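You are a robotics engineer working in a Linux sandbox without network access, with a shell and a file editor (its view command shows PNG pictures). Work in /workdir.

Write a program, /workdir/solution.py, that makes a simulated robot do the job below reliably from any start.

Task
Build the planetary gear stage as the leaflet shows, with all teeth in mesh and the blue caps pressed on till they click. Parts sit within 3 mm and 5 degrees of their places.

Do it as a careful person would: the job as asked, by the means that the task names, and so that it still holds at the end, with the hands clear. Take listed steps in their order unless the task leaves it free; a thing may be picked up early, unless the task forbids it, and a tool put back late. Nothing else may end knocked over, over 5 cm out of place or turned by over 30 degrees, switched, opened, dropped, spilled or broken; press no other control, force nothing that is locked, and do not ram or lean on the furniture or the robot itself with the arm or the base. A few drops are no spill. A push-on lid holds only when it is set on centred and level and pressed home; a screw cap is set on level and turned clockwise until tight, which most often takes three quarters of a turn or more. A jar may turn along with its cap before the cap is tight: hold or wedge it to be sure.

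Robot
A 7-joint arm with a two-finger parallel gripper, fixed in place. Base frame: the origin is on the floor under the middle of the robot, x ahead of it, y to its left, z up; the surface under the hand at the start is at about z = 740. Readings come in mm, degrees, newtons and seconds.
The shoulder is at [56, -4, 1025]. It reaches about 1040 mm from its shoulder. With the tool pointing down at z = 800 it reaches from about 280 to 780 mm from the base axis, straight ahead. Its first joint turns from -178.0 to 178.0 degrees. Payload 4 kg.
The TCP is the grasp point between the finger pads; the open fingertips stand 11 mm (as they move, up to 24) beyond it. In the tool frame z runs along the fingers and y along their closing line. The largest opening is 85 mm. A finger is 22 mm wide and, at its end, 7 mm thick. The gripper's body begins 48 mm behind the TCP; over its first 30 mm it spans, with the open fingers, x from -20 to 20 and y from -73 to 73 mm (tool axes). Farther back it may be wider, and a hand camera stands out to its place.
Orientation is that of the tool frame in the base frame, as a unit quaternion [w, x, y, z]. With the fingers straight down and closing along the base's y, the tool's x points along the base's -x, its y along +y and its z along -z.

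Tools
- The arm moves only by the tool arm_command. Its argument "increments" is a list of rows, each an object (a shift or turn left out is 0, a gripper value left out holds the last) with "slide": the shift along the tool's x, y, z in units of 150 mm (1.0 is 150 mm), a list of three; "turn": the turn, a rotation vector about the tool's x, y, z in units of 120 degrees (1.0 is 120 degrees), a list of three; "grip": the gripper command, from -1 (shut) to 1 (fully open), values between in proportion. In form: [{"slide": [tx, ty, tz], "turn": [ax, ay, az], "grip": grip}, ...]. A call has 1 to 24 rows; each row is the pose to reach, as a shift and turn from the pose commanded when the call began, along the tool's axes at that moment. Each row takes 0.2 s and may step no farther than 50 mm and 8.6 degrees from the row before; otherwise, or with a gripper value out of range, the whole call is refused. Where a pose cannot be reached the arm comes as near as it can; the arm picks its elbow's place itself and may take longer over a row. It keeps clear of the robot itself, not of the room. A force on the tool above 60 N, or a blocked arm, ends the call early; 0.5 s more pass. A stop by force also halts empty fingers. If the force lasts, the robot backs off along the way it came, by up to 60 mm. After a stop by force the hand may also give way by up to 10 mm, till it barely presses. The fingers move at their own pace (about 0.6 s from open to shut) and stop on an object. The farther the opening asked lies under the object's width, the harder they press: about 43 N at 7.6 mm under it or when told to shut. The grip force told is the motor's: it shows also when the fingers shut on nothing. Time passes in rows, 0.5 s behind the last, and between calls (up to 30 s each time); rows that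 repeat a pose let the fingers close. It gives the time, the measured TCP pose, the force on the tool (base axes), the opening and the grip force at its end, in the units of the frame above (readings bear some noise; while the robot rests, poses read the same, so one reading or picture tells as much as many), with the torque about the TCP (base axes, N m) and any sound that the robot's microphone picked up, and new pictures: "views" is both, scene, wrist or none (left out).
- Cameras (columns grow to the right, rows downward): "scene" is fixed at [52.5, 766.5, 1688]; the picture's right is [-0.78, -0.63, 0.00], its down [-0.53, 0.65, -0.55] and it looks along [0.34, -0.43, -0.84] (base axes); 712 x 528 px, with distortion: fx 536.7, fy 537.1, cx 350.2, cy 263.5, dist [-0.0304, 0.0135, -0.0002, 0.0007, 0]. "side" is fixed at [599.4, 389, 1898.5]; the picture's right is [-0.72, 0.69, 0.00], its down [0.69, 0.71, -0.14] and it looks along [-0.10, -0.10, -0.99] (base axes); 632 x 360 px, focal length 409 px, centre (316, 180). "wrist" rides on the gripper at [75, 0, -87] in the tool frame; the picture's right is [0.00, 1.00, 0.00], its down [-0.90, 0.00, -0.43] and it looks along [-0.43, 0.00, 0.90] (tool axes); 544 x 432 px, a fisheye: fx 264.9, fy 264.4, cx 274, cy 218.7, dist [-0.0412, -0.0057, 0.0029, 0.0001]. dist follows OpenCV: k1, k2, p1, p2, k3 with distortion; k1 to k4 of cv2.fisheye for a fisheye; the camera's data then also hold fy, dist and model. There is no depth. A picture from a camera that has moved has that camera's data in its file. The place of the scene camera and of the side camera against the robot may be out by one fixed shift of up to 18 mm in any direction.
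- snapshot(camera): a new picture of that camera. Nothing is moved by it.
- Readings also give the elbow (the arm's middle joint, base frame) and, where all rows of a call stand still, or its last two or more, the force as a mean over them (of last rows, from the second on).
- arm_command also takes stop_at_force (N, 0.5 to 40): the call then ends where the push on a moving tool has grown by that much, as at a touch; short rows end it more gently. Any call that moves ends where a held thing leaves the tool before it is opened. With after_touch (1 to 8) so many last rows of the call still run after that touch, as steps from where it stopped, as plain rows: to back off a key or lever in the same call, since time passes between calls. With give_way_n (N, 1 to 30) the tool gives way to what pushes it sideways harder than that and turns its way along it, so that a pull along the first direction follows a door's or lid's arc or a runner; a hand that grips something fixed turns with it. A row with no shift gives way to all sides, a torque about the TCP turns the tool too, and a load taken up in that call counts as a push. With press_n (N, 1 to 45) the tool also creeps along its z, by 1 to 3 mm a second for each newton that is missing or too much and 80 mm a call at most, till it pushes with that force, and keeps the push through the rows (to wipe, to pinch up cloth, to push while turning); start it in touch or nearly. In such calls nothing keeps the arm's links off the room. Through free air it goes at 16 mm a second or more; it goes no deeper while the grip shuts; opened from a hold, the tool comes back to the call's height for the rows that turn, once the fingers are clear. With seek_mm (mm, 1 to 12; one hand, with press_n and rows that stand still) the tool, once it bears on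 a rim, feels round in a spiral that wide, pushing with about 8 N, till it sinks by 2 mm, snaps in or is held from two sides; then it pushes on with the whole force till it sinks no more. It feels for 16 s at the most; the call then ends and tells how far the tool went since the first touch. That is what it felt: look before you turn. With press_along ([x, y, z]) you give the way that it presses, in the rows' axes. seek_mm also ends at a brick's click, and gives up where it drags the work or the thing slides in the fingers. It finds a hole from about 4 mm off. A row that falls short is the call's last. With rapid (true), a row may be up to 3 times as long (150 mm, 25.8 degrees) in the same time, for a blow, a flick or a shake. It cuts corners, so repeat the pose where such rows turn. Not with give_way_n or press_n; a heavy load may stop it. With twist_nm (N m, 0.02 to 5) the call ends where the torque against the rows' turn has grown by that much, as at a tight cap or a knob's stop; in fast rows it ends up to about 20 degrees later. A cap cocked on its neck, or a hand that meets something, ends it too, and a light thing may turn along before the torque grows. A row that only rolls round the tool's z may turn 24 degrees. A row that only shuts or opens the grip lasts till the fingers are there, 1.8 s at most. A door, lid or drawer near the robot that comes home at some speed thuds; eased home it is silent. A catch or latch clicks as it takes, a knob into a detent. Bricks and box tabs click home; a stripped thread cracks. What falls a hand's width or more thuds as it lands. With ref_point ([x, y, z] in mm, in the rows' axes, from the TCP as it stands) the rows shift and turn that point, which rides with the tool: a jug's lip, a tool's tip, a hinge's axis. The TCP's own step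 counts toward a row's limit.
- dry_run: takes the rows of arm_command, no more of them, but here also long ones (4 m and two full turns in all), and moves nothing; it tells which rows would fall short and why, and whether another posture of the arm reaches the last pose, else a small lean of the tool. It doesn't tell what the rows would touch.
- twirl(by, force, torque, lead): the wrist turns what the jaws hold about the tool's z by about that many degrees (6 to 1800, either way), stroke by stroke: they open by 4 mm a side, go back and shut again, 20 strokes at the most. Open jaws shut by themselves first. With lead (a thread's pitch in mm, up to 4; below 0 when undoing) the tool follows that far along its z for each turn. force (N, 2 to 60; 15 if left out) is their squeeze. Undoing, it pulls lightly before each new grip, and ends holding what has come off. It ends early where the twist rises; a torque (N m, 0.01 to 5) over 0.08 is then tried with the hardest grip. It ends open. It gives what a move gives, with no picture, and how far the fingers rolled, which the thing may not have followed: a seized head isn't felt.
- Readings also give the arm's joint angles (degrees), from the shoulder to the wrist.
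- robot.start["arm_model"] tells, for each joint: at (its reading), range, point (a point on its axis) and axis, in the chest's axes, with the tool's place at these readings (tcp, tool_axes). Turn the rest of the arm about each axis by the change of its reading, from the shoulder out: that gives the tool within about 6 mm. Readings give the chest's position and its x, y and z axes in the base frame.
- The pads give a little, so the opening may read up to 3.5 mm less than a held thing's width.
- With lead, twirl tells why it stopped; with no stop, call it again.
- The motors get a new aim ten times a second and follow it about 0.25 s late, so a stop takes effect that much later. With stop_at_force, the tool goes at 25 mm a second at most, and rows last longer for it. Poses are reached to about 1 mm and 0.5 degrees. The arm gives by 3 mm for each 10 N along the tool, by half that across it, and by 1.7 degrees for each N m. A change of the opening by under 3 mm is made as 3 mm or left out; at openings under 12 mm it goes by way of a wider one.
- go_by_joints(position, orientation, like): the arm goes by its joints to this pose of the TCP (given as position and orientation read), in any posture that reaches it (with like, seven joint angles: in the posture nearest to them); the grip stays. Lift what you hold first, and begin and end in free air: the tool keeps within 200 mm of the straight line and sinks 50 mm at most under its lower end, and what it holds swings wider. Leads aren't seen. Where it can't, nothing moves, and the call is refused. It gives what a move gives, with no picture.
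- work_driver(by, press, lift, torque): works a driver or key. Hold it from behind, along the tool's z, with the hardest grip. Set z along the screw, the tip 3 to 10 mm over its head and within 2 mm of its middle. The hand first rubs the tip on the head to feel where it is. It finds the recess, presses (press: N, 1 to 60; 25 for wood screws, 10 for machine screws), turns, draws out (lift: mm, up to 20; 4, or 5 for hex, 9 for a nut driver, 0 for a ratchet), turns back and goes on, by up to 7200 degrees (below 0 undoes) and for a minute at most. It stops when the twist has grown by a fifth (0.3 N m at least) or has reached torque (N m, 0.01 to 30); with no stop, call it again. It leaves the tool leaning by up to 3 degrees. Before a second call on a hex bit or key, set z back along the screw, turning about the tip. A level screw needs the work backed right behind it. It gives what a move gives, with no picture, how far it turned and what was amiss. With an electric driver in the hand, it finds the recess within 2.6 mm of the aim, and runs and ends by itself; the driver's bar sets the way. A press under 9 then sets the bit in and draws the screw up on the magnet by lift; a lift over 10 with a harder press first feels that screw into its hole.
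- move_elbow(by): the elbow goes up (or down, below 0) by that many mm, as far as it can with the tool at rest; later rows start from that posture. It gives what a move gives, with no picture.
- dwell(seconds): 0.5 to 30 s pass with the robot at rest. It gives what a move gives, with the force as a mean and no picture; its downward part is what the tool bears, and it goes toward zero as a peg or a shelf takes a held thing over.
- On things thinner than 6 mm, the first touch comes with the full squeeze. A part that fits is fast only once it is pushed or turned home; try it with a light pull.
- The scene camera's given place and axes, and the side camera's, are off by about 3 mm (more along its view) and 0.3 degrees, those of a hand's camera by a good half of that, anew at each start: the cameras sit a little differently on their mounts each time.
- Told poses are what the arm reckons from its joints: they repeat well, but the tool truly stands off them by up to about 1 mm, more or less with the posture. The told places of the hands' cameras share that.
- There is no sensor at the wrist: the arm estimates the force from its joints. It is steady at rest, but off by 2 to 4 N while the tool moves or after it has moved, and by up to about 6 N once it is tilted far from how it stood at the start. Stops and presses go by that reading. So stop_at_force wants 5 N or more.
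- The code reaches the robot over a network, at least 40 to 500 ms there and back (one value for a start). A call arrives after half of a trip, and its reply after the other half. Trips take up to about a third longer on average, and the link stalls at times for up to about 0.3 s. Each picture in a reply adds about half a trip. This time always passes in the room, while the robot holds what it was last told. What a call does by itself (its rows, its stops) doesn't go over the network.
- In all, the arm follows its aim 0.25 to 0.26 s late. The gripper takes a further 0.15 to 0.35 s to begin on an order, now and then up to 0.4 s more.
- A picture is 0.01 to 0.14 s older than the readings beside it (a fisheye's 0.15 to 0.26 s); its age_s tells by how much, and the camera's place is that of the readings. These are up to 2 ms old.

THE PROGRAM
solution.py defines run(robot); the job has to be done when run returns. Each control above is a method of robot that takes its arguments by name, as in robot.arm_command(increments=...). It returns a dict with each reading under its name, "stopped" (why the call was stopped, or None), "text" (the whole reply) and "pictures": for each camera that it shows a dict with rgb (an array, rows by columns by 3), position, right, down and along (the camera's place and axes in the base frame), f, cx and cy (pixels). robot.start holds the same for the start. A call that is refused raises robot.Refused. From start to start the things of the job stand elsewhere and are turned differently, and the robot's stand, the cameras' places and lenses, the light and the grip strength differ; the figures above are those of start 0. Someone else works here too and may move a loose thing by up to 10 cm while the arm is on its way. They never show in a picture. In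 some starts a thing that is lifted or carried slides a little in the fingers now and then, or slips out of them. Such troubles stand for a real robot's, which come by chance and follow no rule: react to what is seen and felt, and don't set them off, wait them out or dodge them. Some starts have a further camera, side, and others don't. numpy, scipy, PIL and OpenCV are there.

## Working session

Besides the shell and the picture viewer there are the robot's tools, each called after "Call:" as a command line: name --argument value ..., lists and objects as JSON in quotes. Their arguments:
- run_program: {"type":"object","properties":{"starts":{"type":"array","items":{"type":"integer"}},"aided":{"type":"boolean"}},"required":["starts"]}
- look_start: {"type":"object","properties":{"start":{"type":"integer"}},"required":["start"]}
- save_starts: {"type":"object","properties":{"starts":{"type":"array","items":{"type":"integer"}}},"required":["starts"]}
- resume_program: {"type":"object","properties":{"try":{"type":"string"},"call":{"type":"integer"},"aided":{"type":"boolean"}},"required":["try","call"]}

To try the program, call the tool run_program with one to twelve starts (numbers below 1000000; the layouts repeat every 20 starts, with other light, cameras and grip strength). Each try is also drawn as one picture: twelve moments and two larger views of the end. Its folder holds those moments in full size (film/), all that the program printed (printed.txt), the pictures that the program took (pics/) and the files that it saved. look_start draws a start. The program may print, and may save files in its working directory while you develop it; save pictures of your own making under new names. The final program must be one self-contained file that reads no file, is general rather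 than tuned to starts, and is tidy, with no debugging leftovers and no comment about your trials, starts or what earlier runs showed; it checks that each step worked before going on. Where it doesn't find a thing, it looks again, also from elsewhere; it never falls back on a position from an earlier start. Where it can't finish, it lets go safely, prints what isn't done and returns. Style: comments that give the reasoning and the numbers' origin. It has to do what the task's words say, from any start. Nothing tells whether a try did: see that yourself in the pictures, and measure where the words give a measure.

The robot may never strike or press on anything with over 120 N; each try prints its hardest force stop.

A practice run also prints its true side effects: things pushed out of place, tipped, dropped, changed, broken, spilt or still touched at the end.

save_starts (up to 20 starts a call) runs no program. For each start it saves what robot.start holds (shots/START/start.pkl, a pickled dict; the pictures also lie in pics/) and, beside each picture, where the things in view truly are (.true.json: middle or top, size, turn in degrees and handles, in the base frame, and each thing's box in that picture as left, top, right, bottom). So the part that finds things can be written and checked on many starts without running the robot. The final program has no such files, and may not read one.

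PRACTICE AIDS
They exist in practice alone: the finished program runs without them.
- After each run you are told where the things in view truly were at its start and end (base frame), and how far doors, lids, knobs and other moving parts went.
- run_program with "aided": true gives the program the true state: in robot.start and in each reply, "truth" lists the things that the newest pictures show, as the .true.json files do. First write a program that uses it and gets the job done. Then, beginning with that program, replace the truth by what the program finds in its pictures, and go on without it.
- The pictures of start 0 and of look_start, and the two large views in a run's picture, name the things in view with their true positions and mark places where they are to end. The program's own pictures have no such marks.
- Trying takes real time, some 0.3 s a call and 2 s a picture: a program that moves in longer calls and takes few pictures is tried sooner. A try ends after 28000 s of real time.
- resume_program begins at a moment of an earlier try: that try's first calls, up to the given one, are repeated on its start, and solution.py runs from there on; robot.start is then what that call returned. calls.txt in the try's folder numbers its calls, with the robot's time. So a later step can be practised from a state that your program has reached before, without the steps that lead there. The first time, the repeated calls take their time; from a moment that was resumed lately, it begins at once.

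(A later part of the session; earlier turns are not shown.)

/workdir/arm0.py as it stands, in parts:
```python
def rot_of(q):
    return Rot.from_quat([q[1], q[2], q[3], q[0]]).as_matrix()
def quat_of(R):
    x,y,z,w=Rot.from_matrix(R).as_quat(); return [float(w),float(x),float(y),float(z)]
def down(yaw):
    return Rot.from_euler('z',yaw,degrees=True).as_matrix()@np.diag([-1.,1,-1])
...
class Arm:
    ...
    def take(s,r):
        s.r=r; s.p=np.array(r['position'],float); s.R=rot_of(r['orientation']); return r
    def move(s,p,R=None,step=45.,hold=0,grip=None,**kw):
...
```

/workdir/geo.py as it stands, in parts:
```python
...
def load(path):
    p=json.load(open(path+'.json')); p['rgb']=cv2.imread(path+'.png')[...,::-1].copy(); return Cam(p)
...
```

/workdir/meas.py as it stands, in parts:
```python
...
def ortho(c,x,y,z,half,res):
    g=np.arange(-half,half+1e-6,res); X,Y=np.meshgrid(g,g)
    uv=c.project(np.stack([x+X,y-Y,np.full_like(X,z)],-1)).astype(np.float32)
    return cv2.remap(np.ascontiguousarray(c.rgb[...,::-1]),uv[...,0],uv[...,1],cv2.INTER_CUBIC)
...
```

```bash
cd /workdir; head -c 3000 runs/005_start7/printed.txt; python3 -c "
from geo import *
N=pickle.load(open('runs/005_start7/hand.pkl','rb'))
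ims=[n['rgb'][...,::-1] for n in N]
cv2.imwrite('v/a.png',np.vstack([np.hstack(ims[:2]),np.hstack(ims[2:])]))"
```

```text
{'stopped': None, 'text': 'would fall short: row 1 (row 1: joint 7 at its end (1 is at the shoulder); short by 74.0 mm and 20.0 degrees; another posture of the arm reaches the last pose)', 'would fall short': 'row 1 (row 1: joint 7 at its end (1 is at the shoulder); short by 74.0 mm and 20.0 degrees; another posture of the arm reaches the last pose)', 'pictures': {}}
(0, 1) [646.5, -195.0, 1065.3] [0.201, 0.432, 0.867, -0.145] [20.8, 75.5, 131.4, 70.8, -85.0, 104.8, -175.2] 3.5 None
(0, 0) [646.2, -195.2, 1065.5] [0.201, 0.433, 0.867, -0.145] [20.8, 75.4, 131.3, 70.8, -84.9, 104.7, -175.2] 5.4 None
(0, -0.6) [646.2, -195.2, 1065.5] [0.201, 0.433, 0.867, -0.145] [20.8, 75.4, 131.3, 70.8, -84.9, 104.7, -175.2] 7.0 None
(90, -0.6) [646.2, -195.3, 1065.4] [0.201, 0.433, 0.867, -0.145] [20.8, 75.4, 131.3, 70.8, -84.9, 104.7, -175.2] 8.1 None
1 85.3 [520.5, -60.0, 744.8] [1.2, 0.4, 0.8] None 16.5
    [520.5, -60.0, 745.0] [1.2, 0.3, 0.7] [1.19, 0.33, 0.73]
0.5 64.5 [520.2, -59.8, 745.2] [0.8, 1.5, 1.6] None 23.1
    [520.3, -59.8, 745.5] [0.8, 1.6, 1.6] [0.79, 1.55, 1.6]
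0 42.4 [519.9, -59.6, 745.2] [-0.1, 0.5, -0.4] None 29.7
    [519.9, -59.5, 745.5] [-0.1, 0.5, -0.4] [-0.03, 0.47, -0.41]
-0.3 30.4 [520.4, -60.1, 744.5] [0.5, -1.0, 0.9] None 36.3
    [520.5, -60.1, 744.8] [0.5, -1.1, 1.0] [0.48, -1.07, 0.93]
-0.6 17.2 [519.5, -60.1, 744.5] [1.6, -0.1, 0.6] None 42.9
    [519.6, -60.1, 744.7] [1.6, -0.2, 0.6] [1.59, -0.17, 0.58]
-1 0.0 [519.6, -60.4, 744.8] [0.1, 1.1, -0.3] None 49.5
    [519.6, -60.4, 745.0] [0.1, 1.2, -0.3] [0.06, 1.15, -0.29]
clock: 50.8
position: [519.6, -60.4, 745.0]
orientation: [0.001, 0.087, 0.996, 0.0]
force: [0.1, 1.2, -0.3]
mean force: [0.06, 1.15, -0.29]
wrist_torque: [-0.02, 0.06, 0.21]
gripper_width: 0.0
gripper_force: 23.8
joint angles: [35.2, 79.3, 86.0, 105.0, -80.7, 83.4, -121.1]
elbow: [405.1, 229.9, 1097.0]
chest position: [-0.0, -0.2, 1024.6]
chest axes: [[1.0, 0.0, 0.0], [0.0, 1.0, 0.0], [0.0, 0.0, 1.0]]
-60 [35.8, 77.7, 94.3, 103.3, -77.0, 91.3, -172.1] [401.9, 231.0, 1108.0] joints allow a turn about the tool's z of: [0.0, -360.0] [0.5, 0.8, 0.1]
-120 [33.3, 91.4, 110.0, 103.1, -86.6, 110.1, -175.6] [419.1, 219.0, 1009.2] joints allow a turn about the tool's z of: [0.0, -350.0] [0.5, 1.4, 0.7]
-180 [31.5, 96.5, 116.5, 103.8, -90.7, 117.3, -175.3] [423.9, 205.0, 970.9] joints allow a turn about the tool's z of: [0.0, -350.0] [0.6, 0.9, -0.2]
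700 0 [518.7, -60.4, 799.8] [31.4, 96.5, 116.4, 103.7, -90.7, 117.3, -175.3] [423.9, 205.0, 970.9] [0.2, 0.8, 0.2] None 58.1
760 0 [518.7, -60.4, 799.8] [31.4, 96.5, 116.4, 103.7, -90.7, 117.3, -175.3] [423.9, 205.0, 970.9] [0.3, 0.8, 0.3] None 59.0
790 0 [518.7, -60.4, 799.8] [31.4, 96.5, 116.4, 103.7, -90.7, 117.3, -175.3] [423.9, 205.0, 970.9] [0.3, 0.8, 0.2] None 60.0
840 15 [518.8, -61.3, 799.7] [31.3, 96.5, 116.4, 103.6, -90.7, 117.2, -175.2] [424.0, 204.1, 972.0] [1.0, 0.7, 0.0] None 61.0
880 25 [518.8, -61.2, 799.8] [31.3, 96.5, 116.4, 103.7, -90.7, 117.2, -175.2] [4
```

View /workdir/v/a.png

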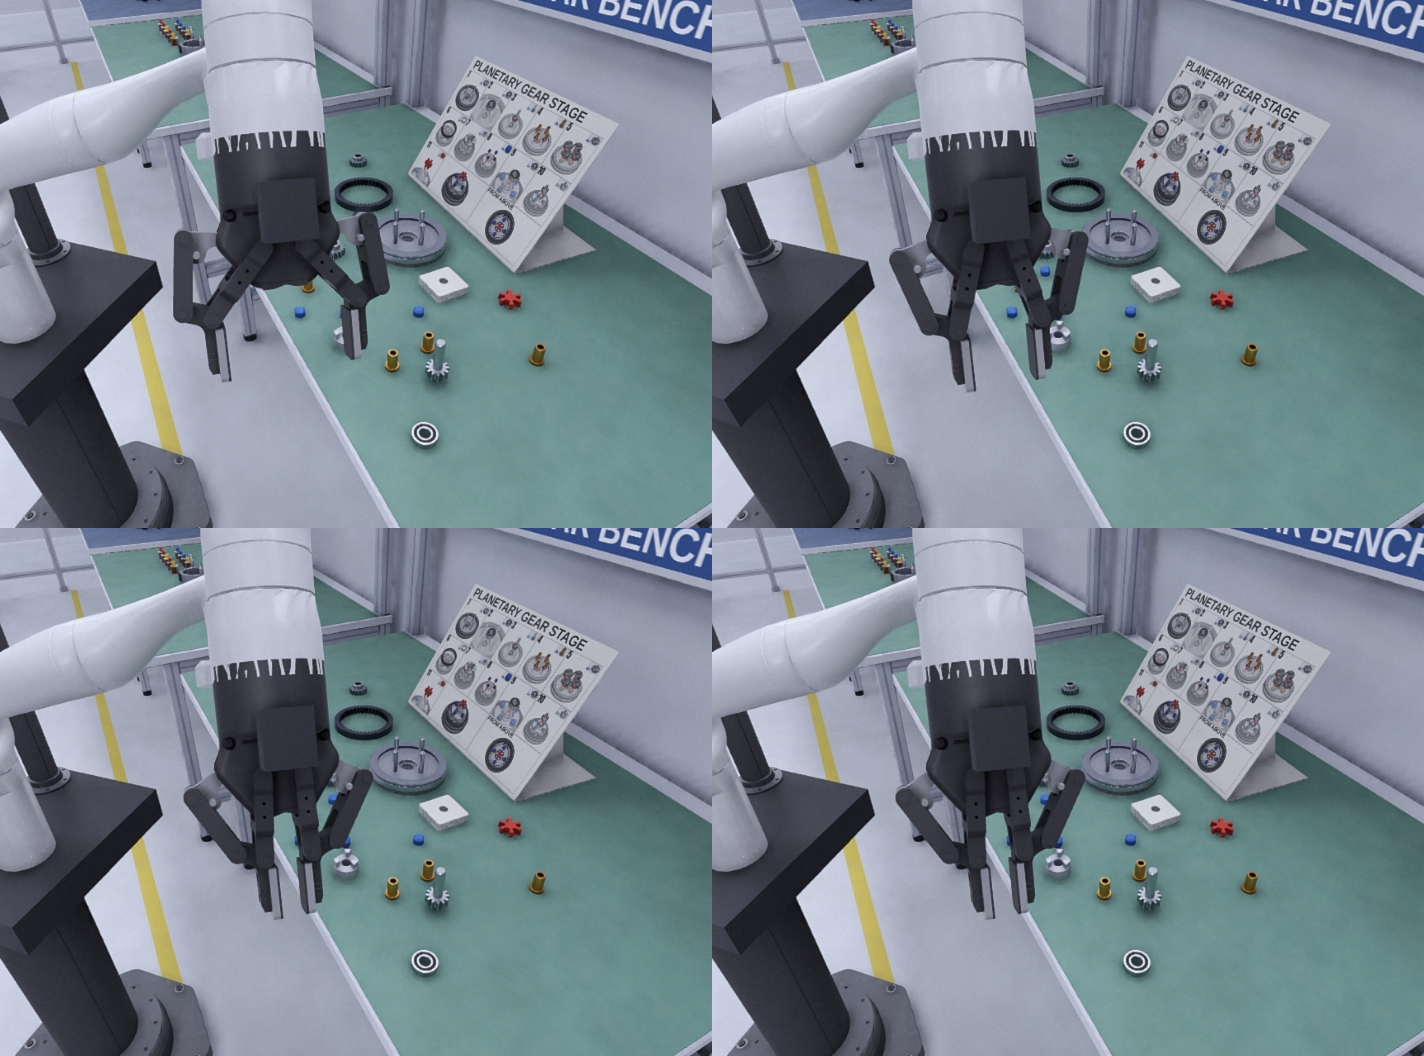

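```bash
cd /workdir; cat > n4.py <<'EOF'
from geo import *
from meas import ortho
ims=[]
for i in range(20):
    c=load(f'shots/{i}/pics/000_side'); s=pickle.load(open(f'shots/{i}/start.pkl','rb'))
    im=ortho(c,480,300,740,660,3.)
    f=lambda x,y:(int((x-480+660)/3),int((300+660-y)/3))
    cv2.circle(im,f(60,0),int(715/3),(0,0,255),1); cv2.circle(im,f(60,0),4,(0,0,255),-1)
    cv2.putText(im,f"{i} j3={s['joint angles'][2]} j7={s['joint angles'][6]}",(5,15),0,0.5,(0,255,255),1)
    ims.append(im)
cv2.imwrite('v/a.png',np.vstack([np.hstack(ims[k:k+4]) for k in range(0,12,4)]))
cv2.imwrite('v/b.png',np.vstack([np.hstack(ims[k:k+4]) for k in range(12,20,4)]))
EOF
python3 n4.py
```

```text
(no output)
```

View /workdir/v/a.png

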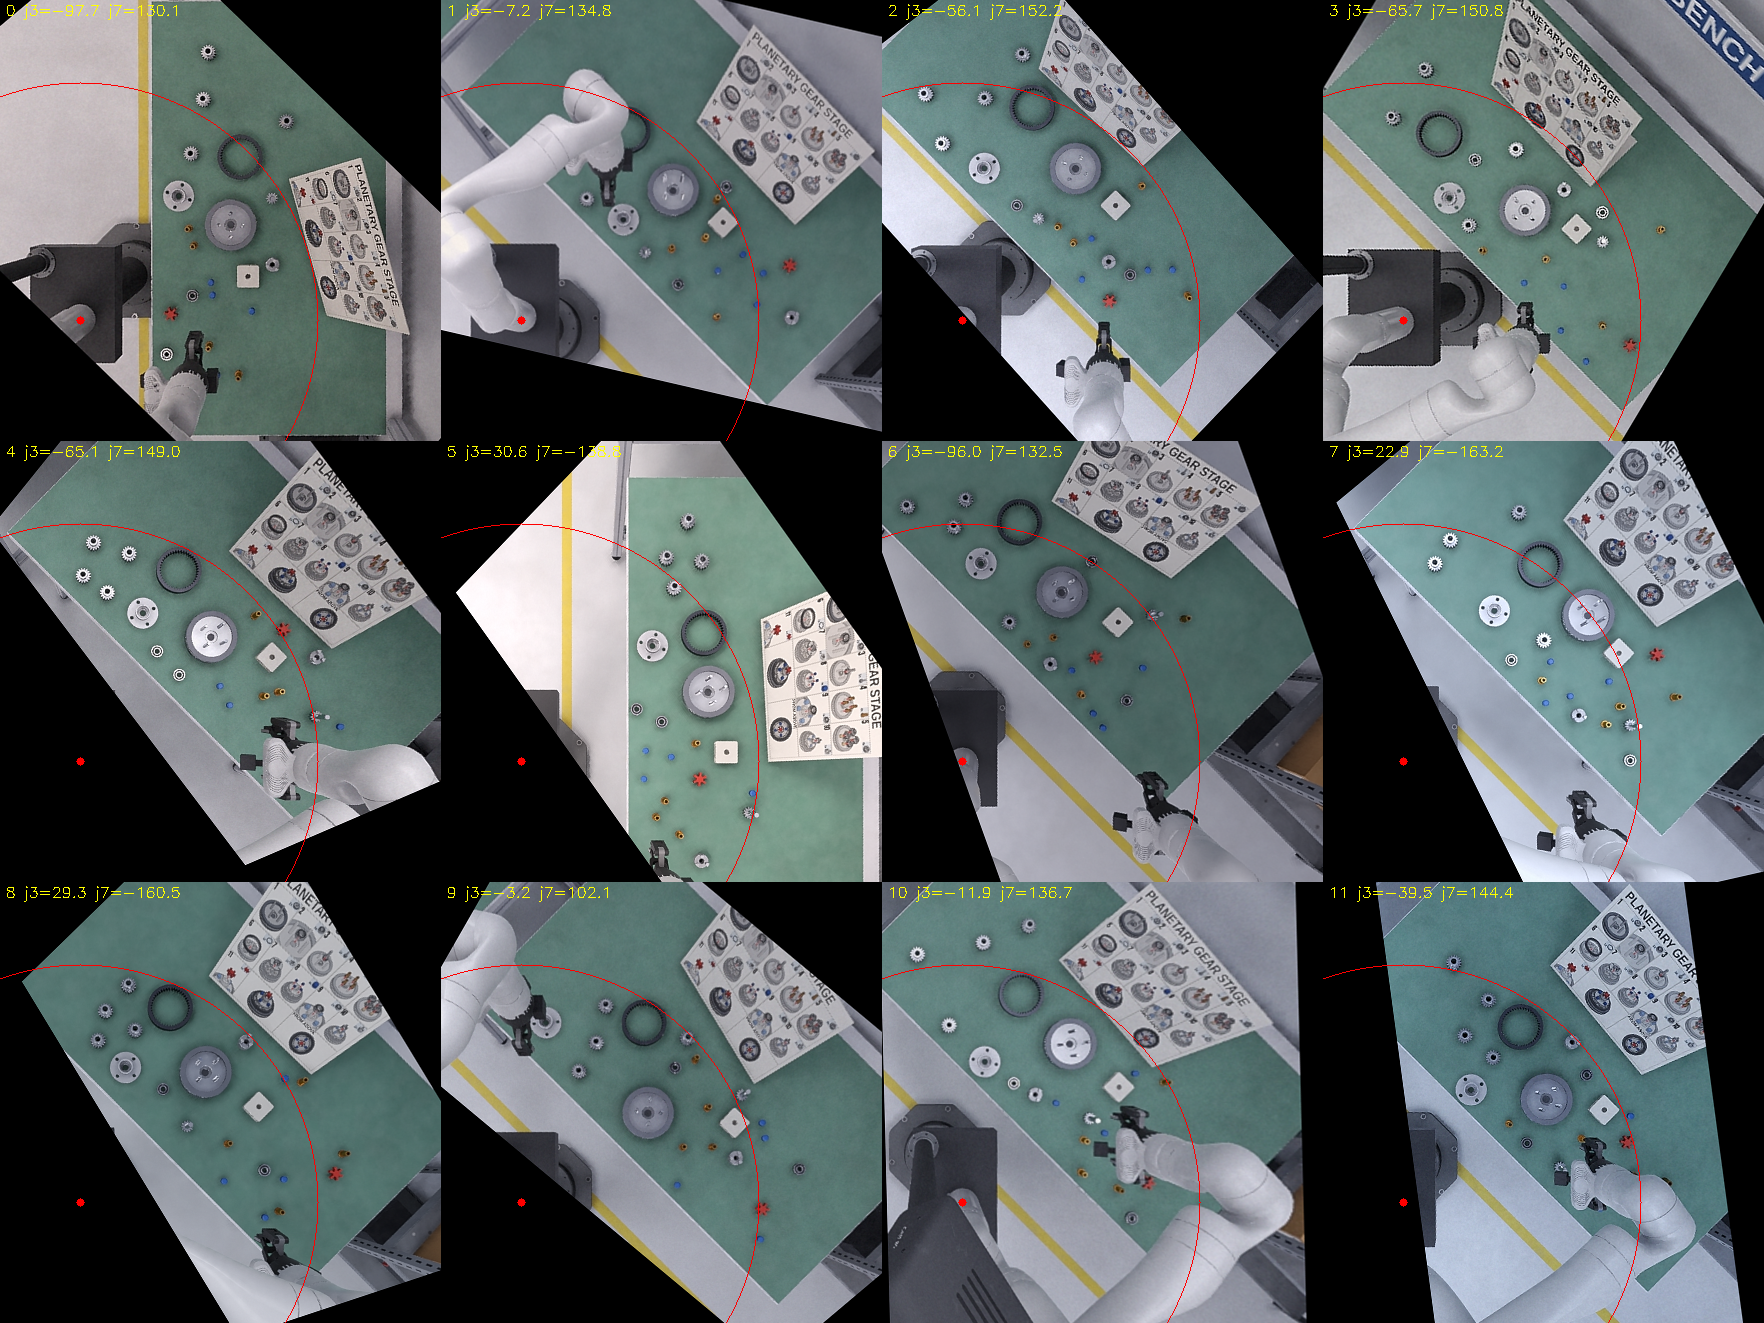

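```bash
cd /workdir; cat > t1.py <<'EOF'
def run(robot):
    np.set_printoptions(precision=2,suppress=True,linewidth=200)
    a=Arm(robot); out=[]
    r=robot.go_by_joints(position=[500,0,1000],orientation=quat_of(down(180)),like=[0,30,0,80,0,70,0]); print(r['text']); a.take(r)
    r=a.move([620,-80,860],down(150),hold=2); print(r['joint angles'],r['elbow'],r['force'])
    def seq(name,steps,n=1,**kw):
        r=robot.dwell(seconds=0.5); p0=np.array(r['position']); R0=rot_of(r['orientation']); c=np.zeros(3); w=np.zeros(3); print(name)
        for s in steps:
            s=np.array(list(s)+[0]*(6-len(s)),float); c+=s[:3]; w+=s[3:]
            r=robot.arm_command(increments=[{'slide':list(s[:3]/150*(i+1)/n),'turn':list(s[3:]/120*(i+1)/n)} for i in range(n)],**kw)
            print(' ',c,w,'err',R0.T@(r['position']-p0)-c,Rot.from_matrix(R0.T@rot_of(r['orientation'])).as_rotvec(degrees=True)-w,r['force'])
        a.take(r)
    seq('A',[(0.2,0,0)]*14+[(-0.2,0,0)]*8)
    seq('B',[(0,0,3)]*10+[(0,0,-3)]*10)
    seq('C',[(0.2,0,3)]*10+[(0,0.2,-3)]*10)
    seq('D',[(0,0,0,.15,0,0)]*8+[(0,0,0,0,0,.2)]*8)
    seq('E',[(0,0,10)]*4+[(0,0,-10)]*4,n=5,stop_at_force=8)
    for g in (1,0.5,0,-0.3,-0.6,-1):
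        a.move([620,-80,772],down(170),grip=g,hold=4)
        r=a.move([620,-80,745],step=2,stop_at_force=5)
        print(g,r['gripper_width'],r['position'],r['force'],r['stopped'],r['clock'])
        r=robot.dwell(seconds=0.5); print('   ',r['position'],r['force'],r.get('mean force')); a.take(r)
    print(r['text'])
    a.move([620,-80,830],grip=1)
    for d,t in ((700,0),(760,0),(790,0),(840,15),(880,25),(920,30),(700,0),(400,0)):
        az=np.radians(-16); R=Rot.from_euler('z',az).as_matrix()@Rot.from_euler('y',-t,degrees=True).as_matrix()@down(180)
        r=a.move([d*np.cos(az),d*np.sin(az),830],R,hold=2); print(d,t,r['position'],r['joint angles'],r['elbow'],r['force'],r['stopped'],r['clock'])
    for az in (20,50,80,50,20):
        r=a.move([500*np.cos(np.radians(az)),500*np.sin(np.radians(az)),900],down(180+az),hold=2); print(az,r['position'],r['joint angles'],r['elbow'],r['force'],r['stopped'],r['clock'])
EOF
cat geo.py arm0.py t1.py > solution.py
```

```text
(no output)
```

Call:
run_program --starts '[0]'

```text
start 0: the program ran to its end; ended at 178 s after 125 calls; force stops 0; side effects: none; picture: runs/006_start0/film.png
truly, at the start (base frame, mm): planet carrier middle [510.0, 282.0, 773.0], turned -91.0 degrees; sealed bearing middle [395.0, 72.0, 745.0], turned -26.0 degrees; sealed bearing middle [319.0, -100.0, 745.0], turned 21.0 degrees; sun gear middle [631.0, 360.0, 778.0], turned -118.0 degrees; bronze planet bush middle [531.0, -163.0, 755.0], turned 169.0 degrees; planet gear middle [429.0, 651.0, 752.0], turned -130.0 degrees; bronze planet bush middle [444.0, -76.0, 755.0], turned 174.0 degrees; planet gear middle [393.0, 491.0, 752.0], turned 35.0 degrees; bronze planet bush middle [400.0, 221.0, 755.0],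 turned 124.0 degrees; planet gear middle [674.0, 586.0, 752.0], turned 125.0 degrees; bronze planet bush middle [385.0, 270.0, 755.0], turned 151.0 degrees; planet gear middle [444.0, 789.0, 752.0], turned -64.0 degrees; ring gear middle [537.0, 481.0, 748.0], turned -73.0 degrees; carrier plate middle [355.0, 367.0, 749.0], turned -18.0 degrees; coupling hub middle [632.0, 164.0, 754.0], turned -168.0 degrees; red coupling star middle [332.0, 18.0, 746.0], turned -100.0 degrees
truly, at the end (base frame, mm): planet carrier middle [510.0, 282.0, 773.0], turned -91.0 degrees; sealed bearing middle [395.0, 72.0, 745.0], turned -26.0 degrees; sealed bearing middle [319.0, -100.0, 745.0], turned 21.0 degrees; sun gear middle [631.0, 360.0, 778.0], turned -118.0 degrees; bronze planet bush middle [531.0, -163.0, 755.0], turned 169.0 degrees; planet gear middle [429.0, 651.0, 752.0], turned -130.0 degrees; bronze planet bush middle [444.0, -76.0, 755.0], turned 174.0 degrees; planet gear middle [393.0, 491.0, 752.0], turned 35.0 degrees; bronze planet bush middle [400.0, 221.0, 755.0], turned 124.0 degrees; planet gear middle [674.0, 586.0, 752.0], turned 125.0 degrees; bronze planet bush middle [385.0, 270.0, 755.0], turned 151.0 degrees; planet gear middle [444.0, 789.0, 752.0], turned -64.0 degrees; ring gear middle [537.0, 481.0, 748.0], turned -73.0 degrees; carrier plate middle [355.0, 367.0, 749.0], turned -18.0 degrees; coupling hub middle [632.0, 164.0, 754.0], turned -168.0 degrees; red coupling star middle [332.0, 18.0, 746.0], turned -100.0 degrees
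 0.4] stopped in row 7: the force on the tool changed by as much as was asked; the commanded pose now lies on the row's line, as far along as the tool got 142.1
    [620.0, -80.1, 764.1] [-0.2, -0.5, 0.0] [-0.3, -0.58, -0.18]
-1 0.0 [620.1, -79.9, 763.9] [-1.2, -2.1, 1.2] stopped in row 7: the force on the tool changed by as much as was asked; the commanded pose now lies on the row's line, as far along as the tool got 147.8
    [620.2, -79.9, 763.9] [-1.1, -1.8, 0.2] [-1.13, -1.86, 0.56]
clock: 149.1
position: [620.2, -79.9, 763.9]
orientation: [-0.001, 0.996, -0.089, 0.001]
force: [-1.1, -1.8, 0.2]
mean force: [-1.13, -1.86, 0.56]
wrist_torque: [0.24, -0.08, -0.1]
gripper_width: 0.0
gripper_force: 33.6
joint angles: [-10.0, 52.2, -3.1, 79.9, 3.2, 48.0, -4.3]
elbow: [386.0, -63.2, 1283.0]
chest position: [-0.0, -0.1, 1025.0]
chest axes: [[1.0, 0.0, 0.0], [0.0, 1.0, 0.0], [0.0, 0.0, 1.0]]
700 0 [673.4, -193.6, 829.0] [-18.3, 57.0, -1.7, 54.8, 1.5, 68.5, 1.3] [392.9, -115.9, 1253.8] [-0.3, -0.8, 0.7] None 152.2
760 0 [730.8, -209.8, 830.9] [-17.7, 68.3, -0.9, 29.1, 0.8, 82.6, 0.9] [431.2, -123.9, 1181.0] [-1.6, -1.1, -1.2] None 153.9
790 0 [754.4, -215.8, 828.8] [-17.4, 80.5, -0.3, 1.5, 0.2, 97.9, 1.6] [454.0, -128.9, 1094.1] [-0.7, -0.6, -0.4] None 155.2
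840 15 [807.2, -231.9, 830.7] [-17.6, 68.5, -0.9, 30.5, 0.9, 65.9, 0.7] [431.8, -123.0, 1178.9] [-0.9, -0.3, -0.5] None 157.2
880 25 [845.9, -242.3, 830.3] [-18.0, 67.3, -1.5, 36.8, 0.6, 51.1, 1.4] [427.2, -125.3, 1187.1] [0.4, -1.1, 1.2] None 158.9
920 30 [884.6, -253.3, 830.0] [-17.6, 71.7, -1.1, 29.1, 0.6, 49.2, 1.4] [438.9, -126.0, 1157.0] [-1.6, 1.0, 1.1] None 160.4
700 0 [672.8, -194.5, 829.3] [-18.1, 56.5, -1.0, 55.7, 1.0, 67.6, 1.2] [392.0, -114.0, 1257.0] [-1.0, -0.2, -1.2] None 162.7
400 0 [384.5, -109.7, 829.9] [-20.3, 24.8, -1.8, 123.5, 1.5, 31.5, 1.5] [224.0, -66.0, 1407.0] [0.7, -1.1, 0.5] None 165.4
20 [471.0, 170.7, 900.1] [13.6, 28.5, -12.8, 98.8, 7.5, 53.9, -9.4] [255.2, 41.2, 1395.0] [-0.4, -1.4, -0.3] None 168.1
50 [321.2, 383.4, 900.1] [40.3, 31.7, -23.0, 95.3, 14.3, 55.8, -18.3] [231.1, 137.1, 1384.0] [-1.0, -1.1, 0.2] None 170.6
80 [87.3, 493.0, 899.5] [68.4, 36.7, -29.9, 88.7, 20.1, 60.2, -23.9] [157.1, 229.0, 1364.1] [-1.8, -0.7, -0.3] None 173.0
50 [322.8, 383.4, 899.7] [41.1, 31.7, -21.8, 95.0, 13.8, 55.9, -17.4] [229.0, 139.1, 1384.2] [-1.9, -0.9, 1.2] None 175.4
20 [468.9, 171.2, 899.2] [12.5, 28.3, -14.2, 99.4, 7.9, 53.3, -9.8] [255.0, 36.8, 1396.0] [0.0, -0.8, 0.1] None 177.8
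```

```bash
cd /workdir; cat runs/006_start0/printed.txt | sed 's/  */ /g'
```

```text
clock: 7.5
position: [500.0, 0.2, 1000.0]
orientation: [-0.002, 1.0, -0.001, -0.001]
force: [-1.4, -0.3, 0.1]
wrist_torque: [0.17, -0.13, -0.04]
gripper_width: 85.1
gripper_force: 0.0
joint angles: [-6.4, 20.7, -8.6, 89.9, 3.1, 69.7, -2.8]
elbow: [207.0, -22.1, 1419.2]
chest position: [-0.0, -0.1, 1025.0]
chest axes: [[1.0, 0.0, 0.0], [0.0, 1.0, 0.0], [0.0, 0.0, 1.0]]
[-7.5, 44.1, 1.0, 75.9, -0.3, 59.9, -21.6] [349.9, -43.9, 1327.1] [0.1, -1.7, -1.6]
A
 [0.2 0. 0. ] [0. 0. 0.] err [-0.29 0.05 0.1 ] [0. 0. 0.] [-0.1, -1.9, -1.4]
 [0.4 0. 0. ] [0. 0. 0.] err [-0.4 -0. 0.1] [0. 0. 0.] [0.1, -1.8, -1.5]
 [0.6 0. 0. ] [0. 0. 0.] err [0.32 0.39 0.11] [0. 0. 0.] [-1.0, -1.0, -0.4]
 [0.8 0. 0. ] [0. 0. 0.] err [0.07 0.31 0.01] [0. 0. 0.] [-0.9, -1.0, -0.5]
 [1. 0. 0.] [0. 0. 0.] err [ 0.26 -0.61 0.1 ] [0. 0. 0.] [-1.7, -2.3, -1.5]
 [1.2 0. 0. ] [0. 0. 0.] err [ 0.11 -0.53 0.1 ] [0. 0. 0.] [-1.7, -1.9, -1.4]
 [1.4 0. 0. ] [0. 0. 0.] err [-0.09 -0.53 0.1 ] [0. 0. 0.] [-1.8, -2.1, -1.7]
 [1.6 0. 0. ] [0. 0. 0.] err [ 0.55 -0.08 -0.09] [0. 0. 0.] [-1.7, -1.8, -2.6]
 [1.8 0. 0. ] [0. 0. 0.] err [ 0.38 -0.22 -0.09] [0. 0. 0.] [-1.7, -1.8, -2.5]
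 [2. 0. 0.] [0. 0. 0.] err [ 0.18 -0.22 -0.09] [0. 0. 0.] [-1.9, -2.0, -2.3]
 [2.2 0. 0. ] [0. 0. 0.] err [-0.02 -0.22 -0.09] [0. 0. 0.] [-1.9, -1.8, -2.5]
 [2.4 0. 0. ] [0. 0. 0.] err [-0.22 -0.22 -0.09] [0. 0. 0.] [-1.9, -1.7, -2.5]
 [2.6 0. 0. ] [0. 0. 0.] err [ 0.64 0.21 -0.08] [0. 0. 0.] [-1.6, -1.8, -2.4]
 [2.8 0. 0. ] [0. 0. 0.] err [ 0.1 -0.17 -0.28] [0. 0. 0.] [-1.0, -2.0, -1.7]
 [2.6 0. 0. ] [0. 0. 0.] err [ 0.13 -0.08 0.02] [0. 0. 0.] [-0.9, -2.0, -1.6]
 [2.4 0. 0. ] [0. 0. 0.] err [ 0.33 -0.08 0.02] [0. 0. 0.] [-0.9, -2.4, -1.7]
 [2.2 0. 0. ] [0. 0. 0.] err [ 0.53 -0.08 0.02] [0. 0. 0.] [-1.1, -2.3, -1.7]
 [2. 0. 0.] [0. 0. 0.] err [ 0.73 -0.08 0.02] [0. 0. 0.] [-1.1, -2.2, -1.4]
 [1.8 0. 0. ] [0. 0. 0.] err [0.98 0.01 0.02] [0. 0. 0.] [-0.8, -2.3, -1.5]
 [1.6 0. 0. ] [0. 0. 0.] err [ 0.32 -0.88 -0.19] [0. 0. 0.] [-1.1, -2.4, -1.5]
 [1.4 0. 0. ] [0. 0. 0.] err [ 0.53 -0.65 -0.09] [0. 0. 0.] [-0.9, -2.4, -1.7]
 [1.2 0. 0. ] [0. 0. 0.] err [ 0.73 -0.65 -0.09] [0. 0. 0.] [-1.2, -2.5, -1.5]
B
 [0. 0. 3.] [0. 0. 0.] err [-0.24 -0.01 0.4 ] [0. 0. 0.] [-0.5, -1.3, -0.3]
 [0. 0. 6.] [0. 0. 0.] err [-0.25 0.2 0.1 ] [0. 0. 0.] [-1.2, -1.0, -0.3]
 [0. 0. 9.] [0. 0. 0.] err [-0.13 0.21 0.1 ] [0. 0. 0.] [0.0, -1.9, -0.2]
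 [ 0. 0. 12.] [0. 0. 0.] err [-0.76 1.13 0.1 ] [0. 0. 0.] [-0.6, -0.6, 0.4]
 [ 0. 0. 15.] [0. 0. 0.] err [-0.33 1.08 0.11] [0. 0. 0.] [-0.9, -1.0, -0.1]
 [ 0. 0. 18.] [0. 0. 0.] err [-0.4 0.97 0.1 ] [0. 0. 0.] [0.1, -1.1, 1.1]
 [ 0. 0. 21.] [0. 0. 0.] err [-0.24 0.85 0.11] [0. 0. 0.] [0.3, 0.2, 0.4]
 [ 0. 0. 24.] [0. 0. 0.] err [-0.13 0.87 0.11] [0. 0. 0.] [-0.8, -0.3, -0.1]
 [ 0. 0. 27.] [0. 0. 0.] err [-1.06 0.46 0.1 ] [0. 0. 0.] [-1.2, -0.6, 0.1]
 [ 0. 0. 30.] [0. 0. 0.] err [-0.77 0.37 0.6 ] [0. 0. 0.] [-0.5, -0.8, -0.6]
 [ 0. 0. 27.] [0. 0. 0.] err [-0.66 0.35 -0.5 ] [0. 0. 0.] [-0.5, -0.4, 0.0]
 [ 0. 0. 24.] [0. 0. 0.] err [ 0.1 0.86 -0.69] [0. 0. 0.] [-0.4, -1.4, 0.5]
 [ 0. 0. 21.] [0. 0. 0.] err [-0.58 0.47 -0.3 ] [0. 0. 0.] [-0.4, -1.2, 0.4]
 [ 0. 0. 18.] [0. 0. 0.] err [-0.65 0.54 -0.4 ] [0. 0. 0.] [-0.9, -0.1, 0.0]
 [ 0. 0. 15.] [0. 0. 0.] err [-0.89 0.71 -0.4 ] [0. 0. 0.] [-0.5, -0.2, 0.2]
 [ 0. 0. 12.] [0. 0. 0.] err [-0.75 0.55 -0.8 ] [0. 0. 0.] [-1.1, -1.0, 0.8]
 [0. 0. 9.] [0. 0. 0.] err [ 0.1 0.2 -0.3] [0. 0. 0.] [-1.7, -0.4, -1.4]
 [0. 0. 6.] [0. 0. 0.] err [-0.01 0.41 -0.3 ] [0. 0. 0.] [-0.7, -0.3, -0.2]
 [0. 0. 3.] [0. 0. 0.] err [-0.3 0.49 -0.6 ] [0. 0. 0.] [0.4, -1.1, 0.4]
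 [0. 0. 0.] [0. 0. 0.] err [-0.19 0.46 -0.6 ] [0. 0. 0.] [-0.3, -1.0, -0.2]
C
 [0.2 0. 3. ] [0. 0. 0.] err [-0.21 0.2 0.2 ] [0. 0. 0.] [0.0, -1.1, -0.7]
 [0.4 0. 6. ] [0. 0. 0.] err [-0.25 0.08 0.3 ] [0. 0. 0.] [-0.1, -0.9, 0.8]
 [0.6 0. 9. ] [0. 0. 0.] err [-0.33 0.1 0.1 ] [0. 0. 0.] [0.5, -1.3, 0.3]
 [ 0.8 0. 12. ] [0. 0. 0.] err [-0.79 -0.13 0.2 ] [0. 0. 0.] [0.3, -0.8, -0.7]
 [ 1. 0. 15.] [0. 0. 0.] err [ 0.29 0.49 -0.09] [0. 0. 0.] [-0.8, -0.5, -0.3]
 [ 1.2 0. 18. ] [0. 0. 0.] err [ 0.15 0.2 -0.19] [0. 0. 0.] [-0.2, 0.2, 0.5]
 [ 1.4 0. 21. ] [0. 0. 0.] err [-0.4 0.02 0.01] [0. 0. 0.] [-0.3, -0.2, -0.4]
 [ 1.6 0. 24. ] [0. 0. 0.] err [ 0.05 -0.05 0.41] [0. 0. 0.] [-0.2, -0.5, 0.1]
 [ 1.8 0. 27. ] [0. 0. 0.] err [-0.51 0.13 0.61] [-0.03 -0.11 -0. ] [0.1, 0.0, 0.0]
 [ 2. 0. 30.] [0. 0. 0.] err [-0.63 0.29 0.21] [0. 0. 0.] [0.9, -0.4, 0.4]
 [ 2. 0.2 27. ] [0. 0. 0.] err [-0.88 0.03 0.41] [0. 0. 0.] [1.5, -0.8, -0.1]
 [ 2. 0.4 24. ] [0. 0. 0.] err [-0.07 -0.37 -0.29] [0.03 0.11 0. ] [0.1, -1.1, 0.2]
 [ 2. 0.6 21. ] [0. 0. 0.] err [-0.45 -0.44 -0.09] [0. 0. 0.] [-1.1, -2.2, -0.5]
 [ 2. 0.8 18. ] [0. 0. 0.] err [ 0.11 0.11 -0.28] [0. 0. 0.] [-0.9, -2.4, -0.7]
 [ 2. 1. 15.] [0. 0. 0.] err [ 0.2 -0.34 -0.38] [0. 0. 0.] [-1.0, -1.9, -0.4]
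 [ 2. 1.2 12. ] [0. 0. 0.] err [-0.07 -0.01 -0.28] [0. 0. 0.] [-2.1, -1.1, -0.5]
 [2. 1.4 9. ] [0. 0. 0.] err [-0.36 -0.13 -0.28] [0. 0. 0.] [-1.5, -1.0, 1.0]
 [2. 1.6 6. ] [0. 0. 0.] err [ 0.1 0.25 -0.17] [0. 0. 0.] [-0.7, -0.4, 0.9]
 [2. 1.8 3. ] [0. 0. 0.] err [ 0.08 0.21 -0.47] [0. 0. 0.] [-0.5, 0.0, -0.3]
 [2. 2. 0.] [0. 0. 0.] err [ 0.05 -0.06 -0.27] [0. 0. 0.] [-1.4, -0.8, -0.9]
D
 [0. 0. 0.] [0.15 0. 0. ] err [ 0.22 -0.01 -0.3 ] [0.35 0.1 0. ] [-1.2, -1.0, 1.1]
 [0. 0. 0.] [0.3 0. 0. ] err [ 0.05 0.09 -0.1 ] [0.2 0.1 0. ] [-1.0, -1.0, 0.9]
 [0. 0. 0.] [0.45 0. 0. ] err [-0.09 0.05 -0. ] [ 0.15 -0.4 0. ] [-0.9, -1.0, 0.3]
 [0. 0. 0.] [0.6 0. 0. ] err [ 0.05 0.09 -0.1 ] [ 0. -0.4 0. ] [-0.8, -1.0, 0.3]
 [0. 0. 0.] [0.75 0. 0. ] err [ 0.09 -0.05 -0.3 ] [ 0.39 -0.19 0. ] [-1.1, -2.4, 0.2]
 [0. 0. 0.] [0.9 0. 0. ] err [ 0.1 0.17 -0.2 ] [ 0.24 -0.19 0. ] [-1.0, -2.5, 0.5]
 [0. 0. 0.] [1.05 0. 0. ] err [ 0.01 0.22 -0.2 ] [ 0.09 -0.19 0. ] [-1.1, -2.4, 0.6]
 [0. 0. 0.] [1.2 0. 0. ] err [ 0.29 0.3 -0.1 ] [0.36 0.06 0. ] [-0.8, -2.3, -0.5]
 [0. 0. 0.] [1.2 0. 0.2] err [ 0.02 0.23 -0.3 ] [ 0.36 0.06 -0.2 ] [-0.7, -2.0, -0.3]
 [0. 0. 0.] [1.2 0. 0.4] err [ 0.01 0.22 -0.2 ] [ 0.36 0.06 -0.4 ] [-0.8, -2.1, -0.4]
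 [0. 0. 0.] [1.2 0. 0.6] err [-0.04 0.14 -0.2 ] [ 0.36 0.06 -0.12] [-0.6, -2.4, 0.3]
 [0. 0. 0.] [1.2 0. 0.8] err [ 0.02 0.23 -0.3 ] [ 0.36 0.06 -0.32] [-0.7, -2.3, 0.3]
 [0. 0. 0.] [1.2 0. 1. ] err [-0.04 0.14 -0.2 ] [ 0.35 0.05 -0.05] [-0.8, -2.5, 0.4]
 [0. 0. 0.] [1.2 0. 1.2] err [ 0.02 0.23 -0.3 ] [ 0.35 0.05 -0.25] [-0.8, -2.6, 0.5]
 [0. 0. 0.] [1.2 0. 1.4] err [ 0.02 0.23 -0.3 ] [ 0.35 0.05 -0.45] [-0.9, -2.7, 0.5]
 [0. 0. 0.] [1.2 0. 1.6] err [-0.04 0.14 -0.2 ] [ 0.35 0.05 -0.15] [-0.6, -1.8, 0.5]
E
 [ 0. 0. 10.] [0. 0. 0.] err [-0.46 0.34 0.39] [0. 0. 0.] [-1.2, 0.4, -0.3]
 [ 0. 0. 20.] [0. 0. 0.] err [0.04 0.31 0.1 ] [0. 0. 0.] [-0.2, -1.5, -1.4]
 [ 0. 0. 30.] [0. 0. 0.] err [-0.14 -0.24 -0.09] [0. 0. 0.] [-0.1, -1.4, -0.6]
 [ 0. 0. 40.] [0. 0. 0.] err [-0.26 -0.11 0.41] [0. 0. 0.] [-0.9, -1.0, 0.2]
 [ 0. 0. 30.] [0. 0. 0.] err [ 0.22 -0.23 -0.29] [0. 0. 0.] [-0.8, 0.4, 1.4]
 [ 0. 0. 20.] [0. 0. 0.] err [-0.17 -0.03 0. ] [0. 0. 0.] [-0.1, 0.8, -0.1]
 [ 0. 0. 10.] [0. 0. 0.] err [-0.09 -0.02 -0.1 ] [0. 0. 0.] [-0.2, 0.1, 0.8]
 [0. 0. 0.] [0. 0. 0.] err [-0.07 -0.31 -0.09] [0. 0. 0.] [-1.7, -0.7, -1.9]
1 85.1 [619.8, -80.2, 750.8] [-2.1, -2.6, 1.6] stopped in row 14: the force on the tool changed by as much as was asked; the commanded pose now lies on the row's line, as far along as the tool got 119.5
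 [620.1, -80.1, 750.8] [-1.4, -2.5, 1.0] [-1.53, -2.5, 1.19]
0.5 64.1 [619.8, -80.0, 757.8] [-0.9, -0.4, 0.3] stopped in row 10: the force on the tool changed by as much as was asked; the commanded pose now lies on the row's line, as far along as the tool got 125.6
 [619.9, -80.0, 757.8] [-0.9, -0.4, 0.9] [-0.97, -0.26, 0.71]
0 42.8 [620.2, -80.0, 762.1] [-0.3, -1.4, 1.1] stopped in row 7: the force on the tool changed by as much as was asked; the commanded pose now lies on the row's line, as far along as the tool got 131.0
 [620.3, -80.0, 762.1] [0.1, -1.4, 0.7] [-0.1, -1.37, 0.76]
-0.3 29.5 [619.4, -80.3, 763.6] [-0.9, -1.1, 0.9] stopped in row 8: the force on the tool changed by as much as was asked; the commanded pose now lies on the row's line, as far along as the tool got 136.6
 [619.7, -80.3, 763.6] [-0.6, -1.2, 0.0] [-0.7, -1.1, 0.04]
-0.6 16.7 [619.8, -80.1, 764.0] [-0.6, -0.3, 0.4] stopped in row 7: the force on the tool changed by as much as was asked; the commanded pose now lies on the row's line, as far along as the tool got 142.1
 [620.0, -80.1, 764.1] [-0.2, -0.5, 0.0] [-0.3, -0.58, -0.18]
-1 0.0 [620.1, -79.9, 763.9] [-1.2, -2.1, 1.2] stopped in row 7: the force on the tool changed by as much as was asked; the commanded pose now lies on the row's line, as far along as the tool got 147.8
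 [620.2, -79.9, 763.9] [-1.1, -1.8, 0.2] [-1.13, -1.86, 0.56]
clock: 149.1
position: [620.2, -79.9, 763.9]
orientation: [-0.001, 0.996, -0.089, 0.001]
force: [-1.1, -1.8, 0.2]
mean force: [-1.13, -1.86, 0.56]
wrist_torque: [0.24, -0.08, -0.1]
gripper_width: 0.0
gripper_force: 33.6
joint angles: [-10.0, 52.2, -3.1, 79.9, 3.2, 48.0, -4.3]
elbow: [386.0, -63.2, 1283.0]
chest position: [-0.0, -0.1, 1025.0]
chest axes: [[1.0, 0.0, 0.0], [0.0, 1.0, 0.0], [0.0, 0.0, 1.0]]
700 0 [673.4, -193.6, 829.0] [-18.3, 57.0, -1.7, 54.8, 1.5, 68.5, 1.3] [392.9, -115.9, 1253.8] [-0.3, -0.8, 0.7] None 152.2
760 0 [730.8, -209.8, 830.9] [-17.7, 68.3, -0.9, 29.1, 0.8, 82.6, 0.9] [431.2, -123.9, 1181.0] [-1.6, -1.1, -1.2] None 153.9
790 0 [754.4, -215.8, 828.8] [-17.4, 80.5, -0.3, 1.5, 0.2, 97.9, 1.6] [454.0, -128.9, 1094.1] [-0.7, -0.6, -0.4] None 155.2
840 15 [807.2, -231.9, 830.7] [-17.6, 68.5, -0.9, 30.5, 0.9, 65.9, 0.7] [431.8, -123.0, 1178.9] [-0.9, -0.3, -0.5] None 157.2
880 25 [845.9, -242.3, 830.3] [-18.0, 67.3, -1.5, 36.8, 0.6, 51.1, 1.4] [427.2, -125.3, 1187.1] [0.4, -1.1, 1.2] None 158.9
920 30 [884.6, -253.3, 830.0] [-17.6, 71.7, -1.1, 29.1, 0.6, 49.2, 1.4] [438.9, -126.0, 1157.0] [-1.6, 1.0, 1.1] None 160.4
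700 0 [672.8, -194.5, 829.3] [-18.1, 56.5, -1.0, 55.7, 1.0, 67.6, 1.2] [392.0, -114.0, 1257.0] [-1.0, -0.2, -1.2] None 162.7
400 0 [384.5, -109.7, 829.9] [-20.3, 24.8, -1.8, 123.5, 1.5, 31.5, 1.5] [224.0, -66.0, 1407.0] [0.7, -1.1, 0.5] None 165.4
20 [471.0, 170.7, 900.1] [13.6, 28.5, -12.8, 98.8, 7.5, 53.9, -9.4] [255.2, 41.2, 1395.0] [-0.4, -1.4, -0.3] None 168.1
50 [321.2, 383.4, 900.1] [40.3, 31.7, -23.0, 95.3, 14.3, 55.8, -18.3] [231.1, 137.1, 1384.0] [-1.0, -1.1, 0.2] None 170.6
80 [87.3, 493.0, 899.5] [68.4, 36.7, -29.9, 88.7, 20.1, 60.2, -23.9] [157.1, 229.0, 1364.1] [-1.8, -0.7, -0.3] None 173.0
50 [322.8, 383.4, 899.7] [41.1, 31.7, -21.8, 95.0, 13.8, 55.9, -17.4] [229.0, 139.1, 1384.2] [-1.9, -0.9, 1.2] None 175.4
20 [468.9, 171.2, 899.2] [12.5, 28.3, -14.2, 99.4, 7.9, 53.3, -9.8] [255.0, 36.8, 1396.0] [0.0, -0.8, 0.1] None 177.8
```

```bash
mkdir -p /workdir/src; cd /workdir; cat > src/10_arm.py <<'EOF'
import math

import cv2
import numpy as np
from scipy import ndimage
from scipy.spatial.transform import Rotation

BENCH_Z = 740.0
SHOULDER = np.array([60.0, 0.0, 1025.0])
CAMERA_AT = np.array([75.0, 0.0, -87.0])
UP = np.array([0.0, 0.0, 1.0])


def wrap(angle, period=360.0):
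    return (angle + period / 2) % period - period / 2


def towards(angle):
    return np.array([math.cos(math.radians(angle)), math.sin(math.radians(angle)), 0.0])


def spin(vector):
    return Rotation.from_rotvec(np.asarray(vector, float), degrees=True).as_matrix()


def spin_of(matrix):
    return Rotation.from_matrix(matrix).as_rotvec(degrees=True)


def bearing_of(point):
    return math.degrees(math.atan2(point[1] - SHOULDER[1], point[0] - SHOULDER[0]))


def range_of(point):
    return math.hypot(point[0] - SHOULDER[0], point[1] - SHOULDER[1])


def polar(distance, bearing, z):
    return np.array([*(SHOULDER + distance * towards(bearing))[:2], z])


def hand_axes(heading, lean=0.0):
    return spin([0, 0, heading]) @ spin([0, -lean, 0]) @ np.diag([1.0, -1.0, -1.0])


def tip_length(opening):
    return float(np.interp(opening, [17, 30, 43, 64, 85], [24.0, 23.6, 22.1, 17.8, 11.0]))


def grip_value(opening):
    return float(np.interp(opening, [0, 3.6, 8.5, 17.0, 30.0, 42.4, 64.2, 85],
                           [-1, -0.9, -0.8, -0.6, -0.3, 0, 0.5, 1]))


class Arm:
    def __init__(self, robot):
        self.robot = robot
        self.read(robot.start)

    def read(self, reply):
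        w, x, y, z = reply["orientation"]
        self.reply = reply
        self.p = np.array(reply["position"], float)
        self.R = Rotation.from_quat([x, y, z, w]).as_matrix()
        self.opening = reply["gripper_width"]
        return reply

    def reset_aim(self):
        self.aim_p, self.aim_R, self.samples = self.p.copy(), self.R.copy(), 1

    def raise_elbow(self, position):
        self.heading, self.lean = bearing_of(position), 0.0
        x, y, z, w = Rotation.from_matrix(hand_axes(self.heading)).as_quat()
        self.read(self.robot.go_by_joints(position=[float(v) for v in position], orientation=[w, x, y, z],
                                          like=[-self.heading, 20, 0, 90, 0, 70, 0]))
        self.aim_p, self.aim_R, self.samples = np.array(position, float), hand_axes(self.heading), 6

    def send(self, poses, opening=None, **options):
        rows = []
        for p, R in poses:
            rows.append({"slide": (self.aim_R.T @ (p - self.aim_p) / 150).tolist(),
                         "turn": (spin_of(self.aim_R.T @ R) / 120).tolist()})
            if opening is not None:
                rows[-1]["grip"] = grip_value(opening)
        reply = self.read(self.robot.arm_command(increments=rows, **options))
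        p, R = poses[-1]
        if reply["stopped"] or np.linalg.norm(self.p - p) > 5 or "press_n" in options:
            self.reset_aim()
        else:
            self.samples = min(self.samples + 1, 8)
            self.aim_p = p + (self.p - p) / self.samples
            self.aim_R = spin(spin_of(self.R @ R.T) / self.samples) @ R
        return reply

    def path(self, stops, step=44.0):
        poses, last = [], np.array([range_of(self.aim_p), bearing_of(self.aim_p), self.aim_p[2], self.heading, self.lean])
        for p, heading, lean in stops:
            goal = np.array([range_of(p), bearing_of(p), p[2], heading, lean])
            d = goal - last
            length = math.sqrt(d[0] ** 2 + (math.radians(d[1]) * max(goal[0], last[0])) ** 2 + d[2] ** 2)
            count = max(1, math.ceil(max(length / step, math.hypot(d[3], d[4]) / 7.5)))
            for i in range(1, count + 1):
                v = last + d * i / count
                poses.append((polar(*v[:3]), hand_axes(*v[3:])))
            last = goal
        return poses

    def go(self, *stops, opening=None, look=False):
        poses = self.path(stops)
        self.heading, self.lean = stops[-1][1:]
        if look:
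            poses += poses[-1:] * 2
        while poses:
            now, poses = poses[:22], poses[22:]
            reply = self.send(now, opening, **({"views": "wrist"} if look and not poses else {}))
        return reply
EOF
cat > t1.py <<'EOF'
import pickle
def run(robot):
    a=Arm(robot); out={'survey':[],'close':[]}
    T={}
    for t in robot.start['truth'] if isinstance(robot.start['truth'],list) else robot.start['truth']['things']: T[tuple(t['centre'])]=t
    def rec(r,k,**kw):
        out[k].append(dict(pictures=r['pictures'],position=r['position'],orientation=r['orientation'],gripper_width=r['gripper_width'],**kw))
        if r['stopped'] or 'out of reach' in r['text']: print(r['text'])
    az=[bearing_of(c) for c in T]; lo,hi=min(az),max(az); n=int(np.ceil((hi-lo-20)/30))+1; A=np.linspace(lo+10,hi-10,n)
    a.raise_elbow(polar(420,np.clip(bearing_of(a.p),lo,hi),1000))
    for b in A: rec(a.go((polar(370,b,960),b,0),look=True),'survey')
    for b in A[::-1]: rec(a.go((polar(620,b,950),b,14),look=True),'survey')
    seen=set(); rng=np.random.default_rng(int(abs(a.p[0]*10)))
    for c,t in sorted(T.items(),key=lambda k:bearing_of(k[0])):
        if t['name'] in seen: continue
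        seen.add(t['name']); b=bearing_of(c); d=range_of(c); lean=max(0,(d-760)/4); h=b+(rng.uniform(-60,60) if d<640 else 0)
        R=hand_axes(h,lean); top=t['foot_top_z'][1]
        p=np.array([c[0],c[1],0])-R@CAMERA_AT; p[2]=max(top+45,835) if t['name'] not in('planet carrier','ring gear') else 865
        rec(a.go((np.array([*a.aim_p[:2],870]),a.heading,a.lean),(np.array([*p[:2],870]),h,lean),(p,h,lean),look=True),'close',truth=t)
    pickle.dump(out,open('data.pkl','wb'))
EOF
cat src/10_arm.py t1.py > solution.py
```

```text
(no output)
```

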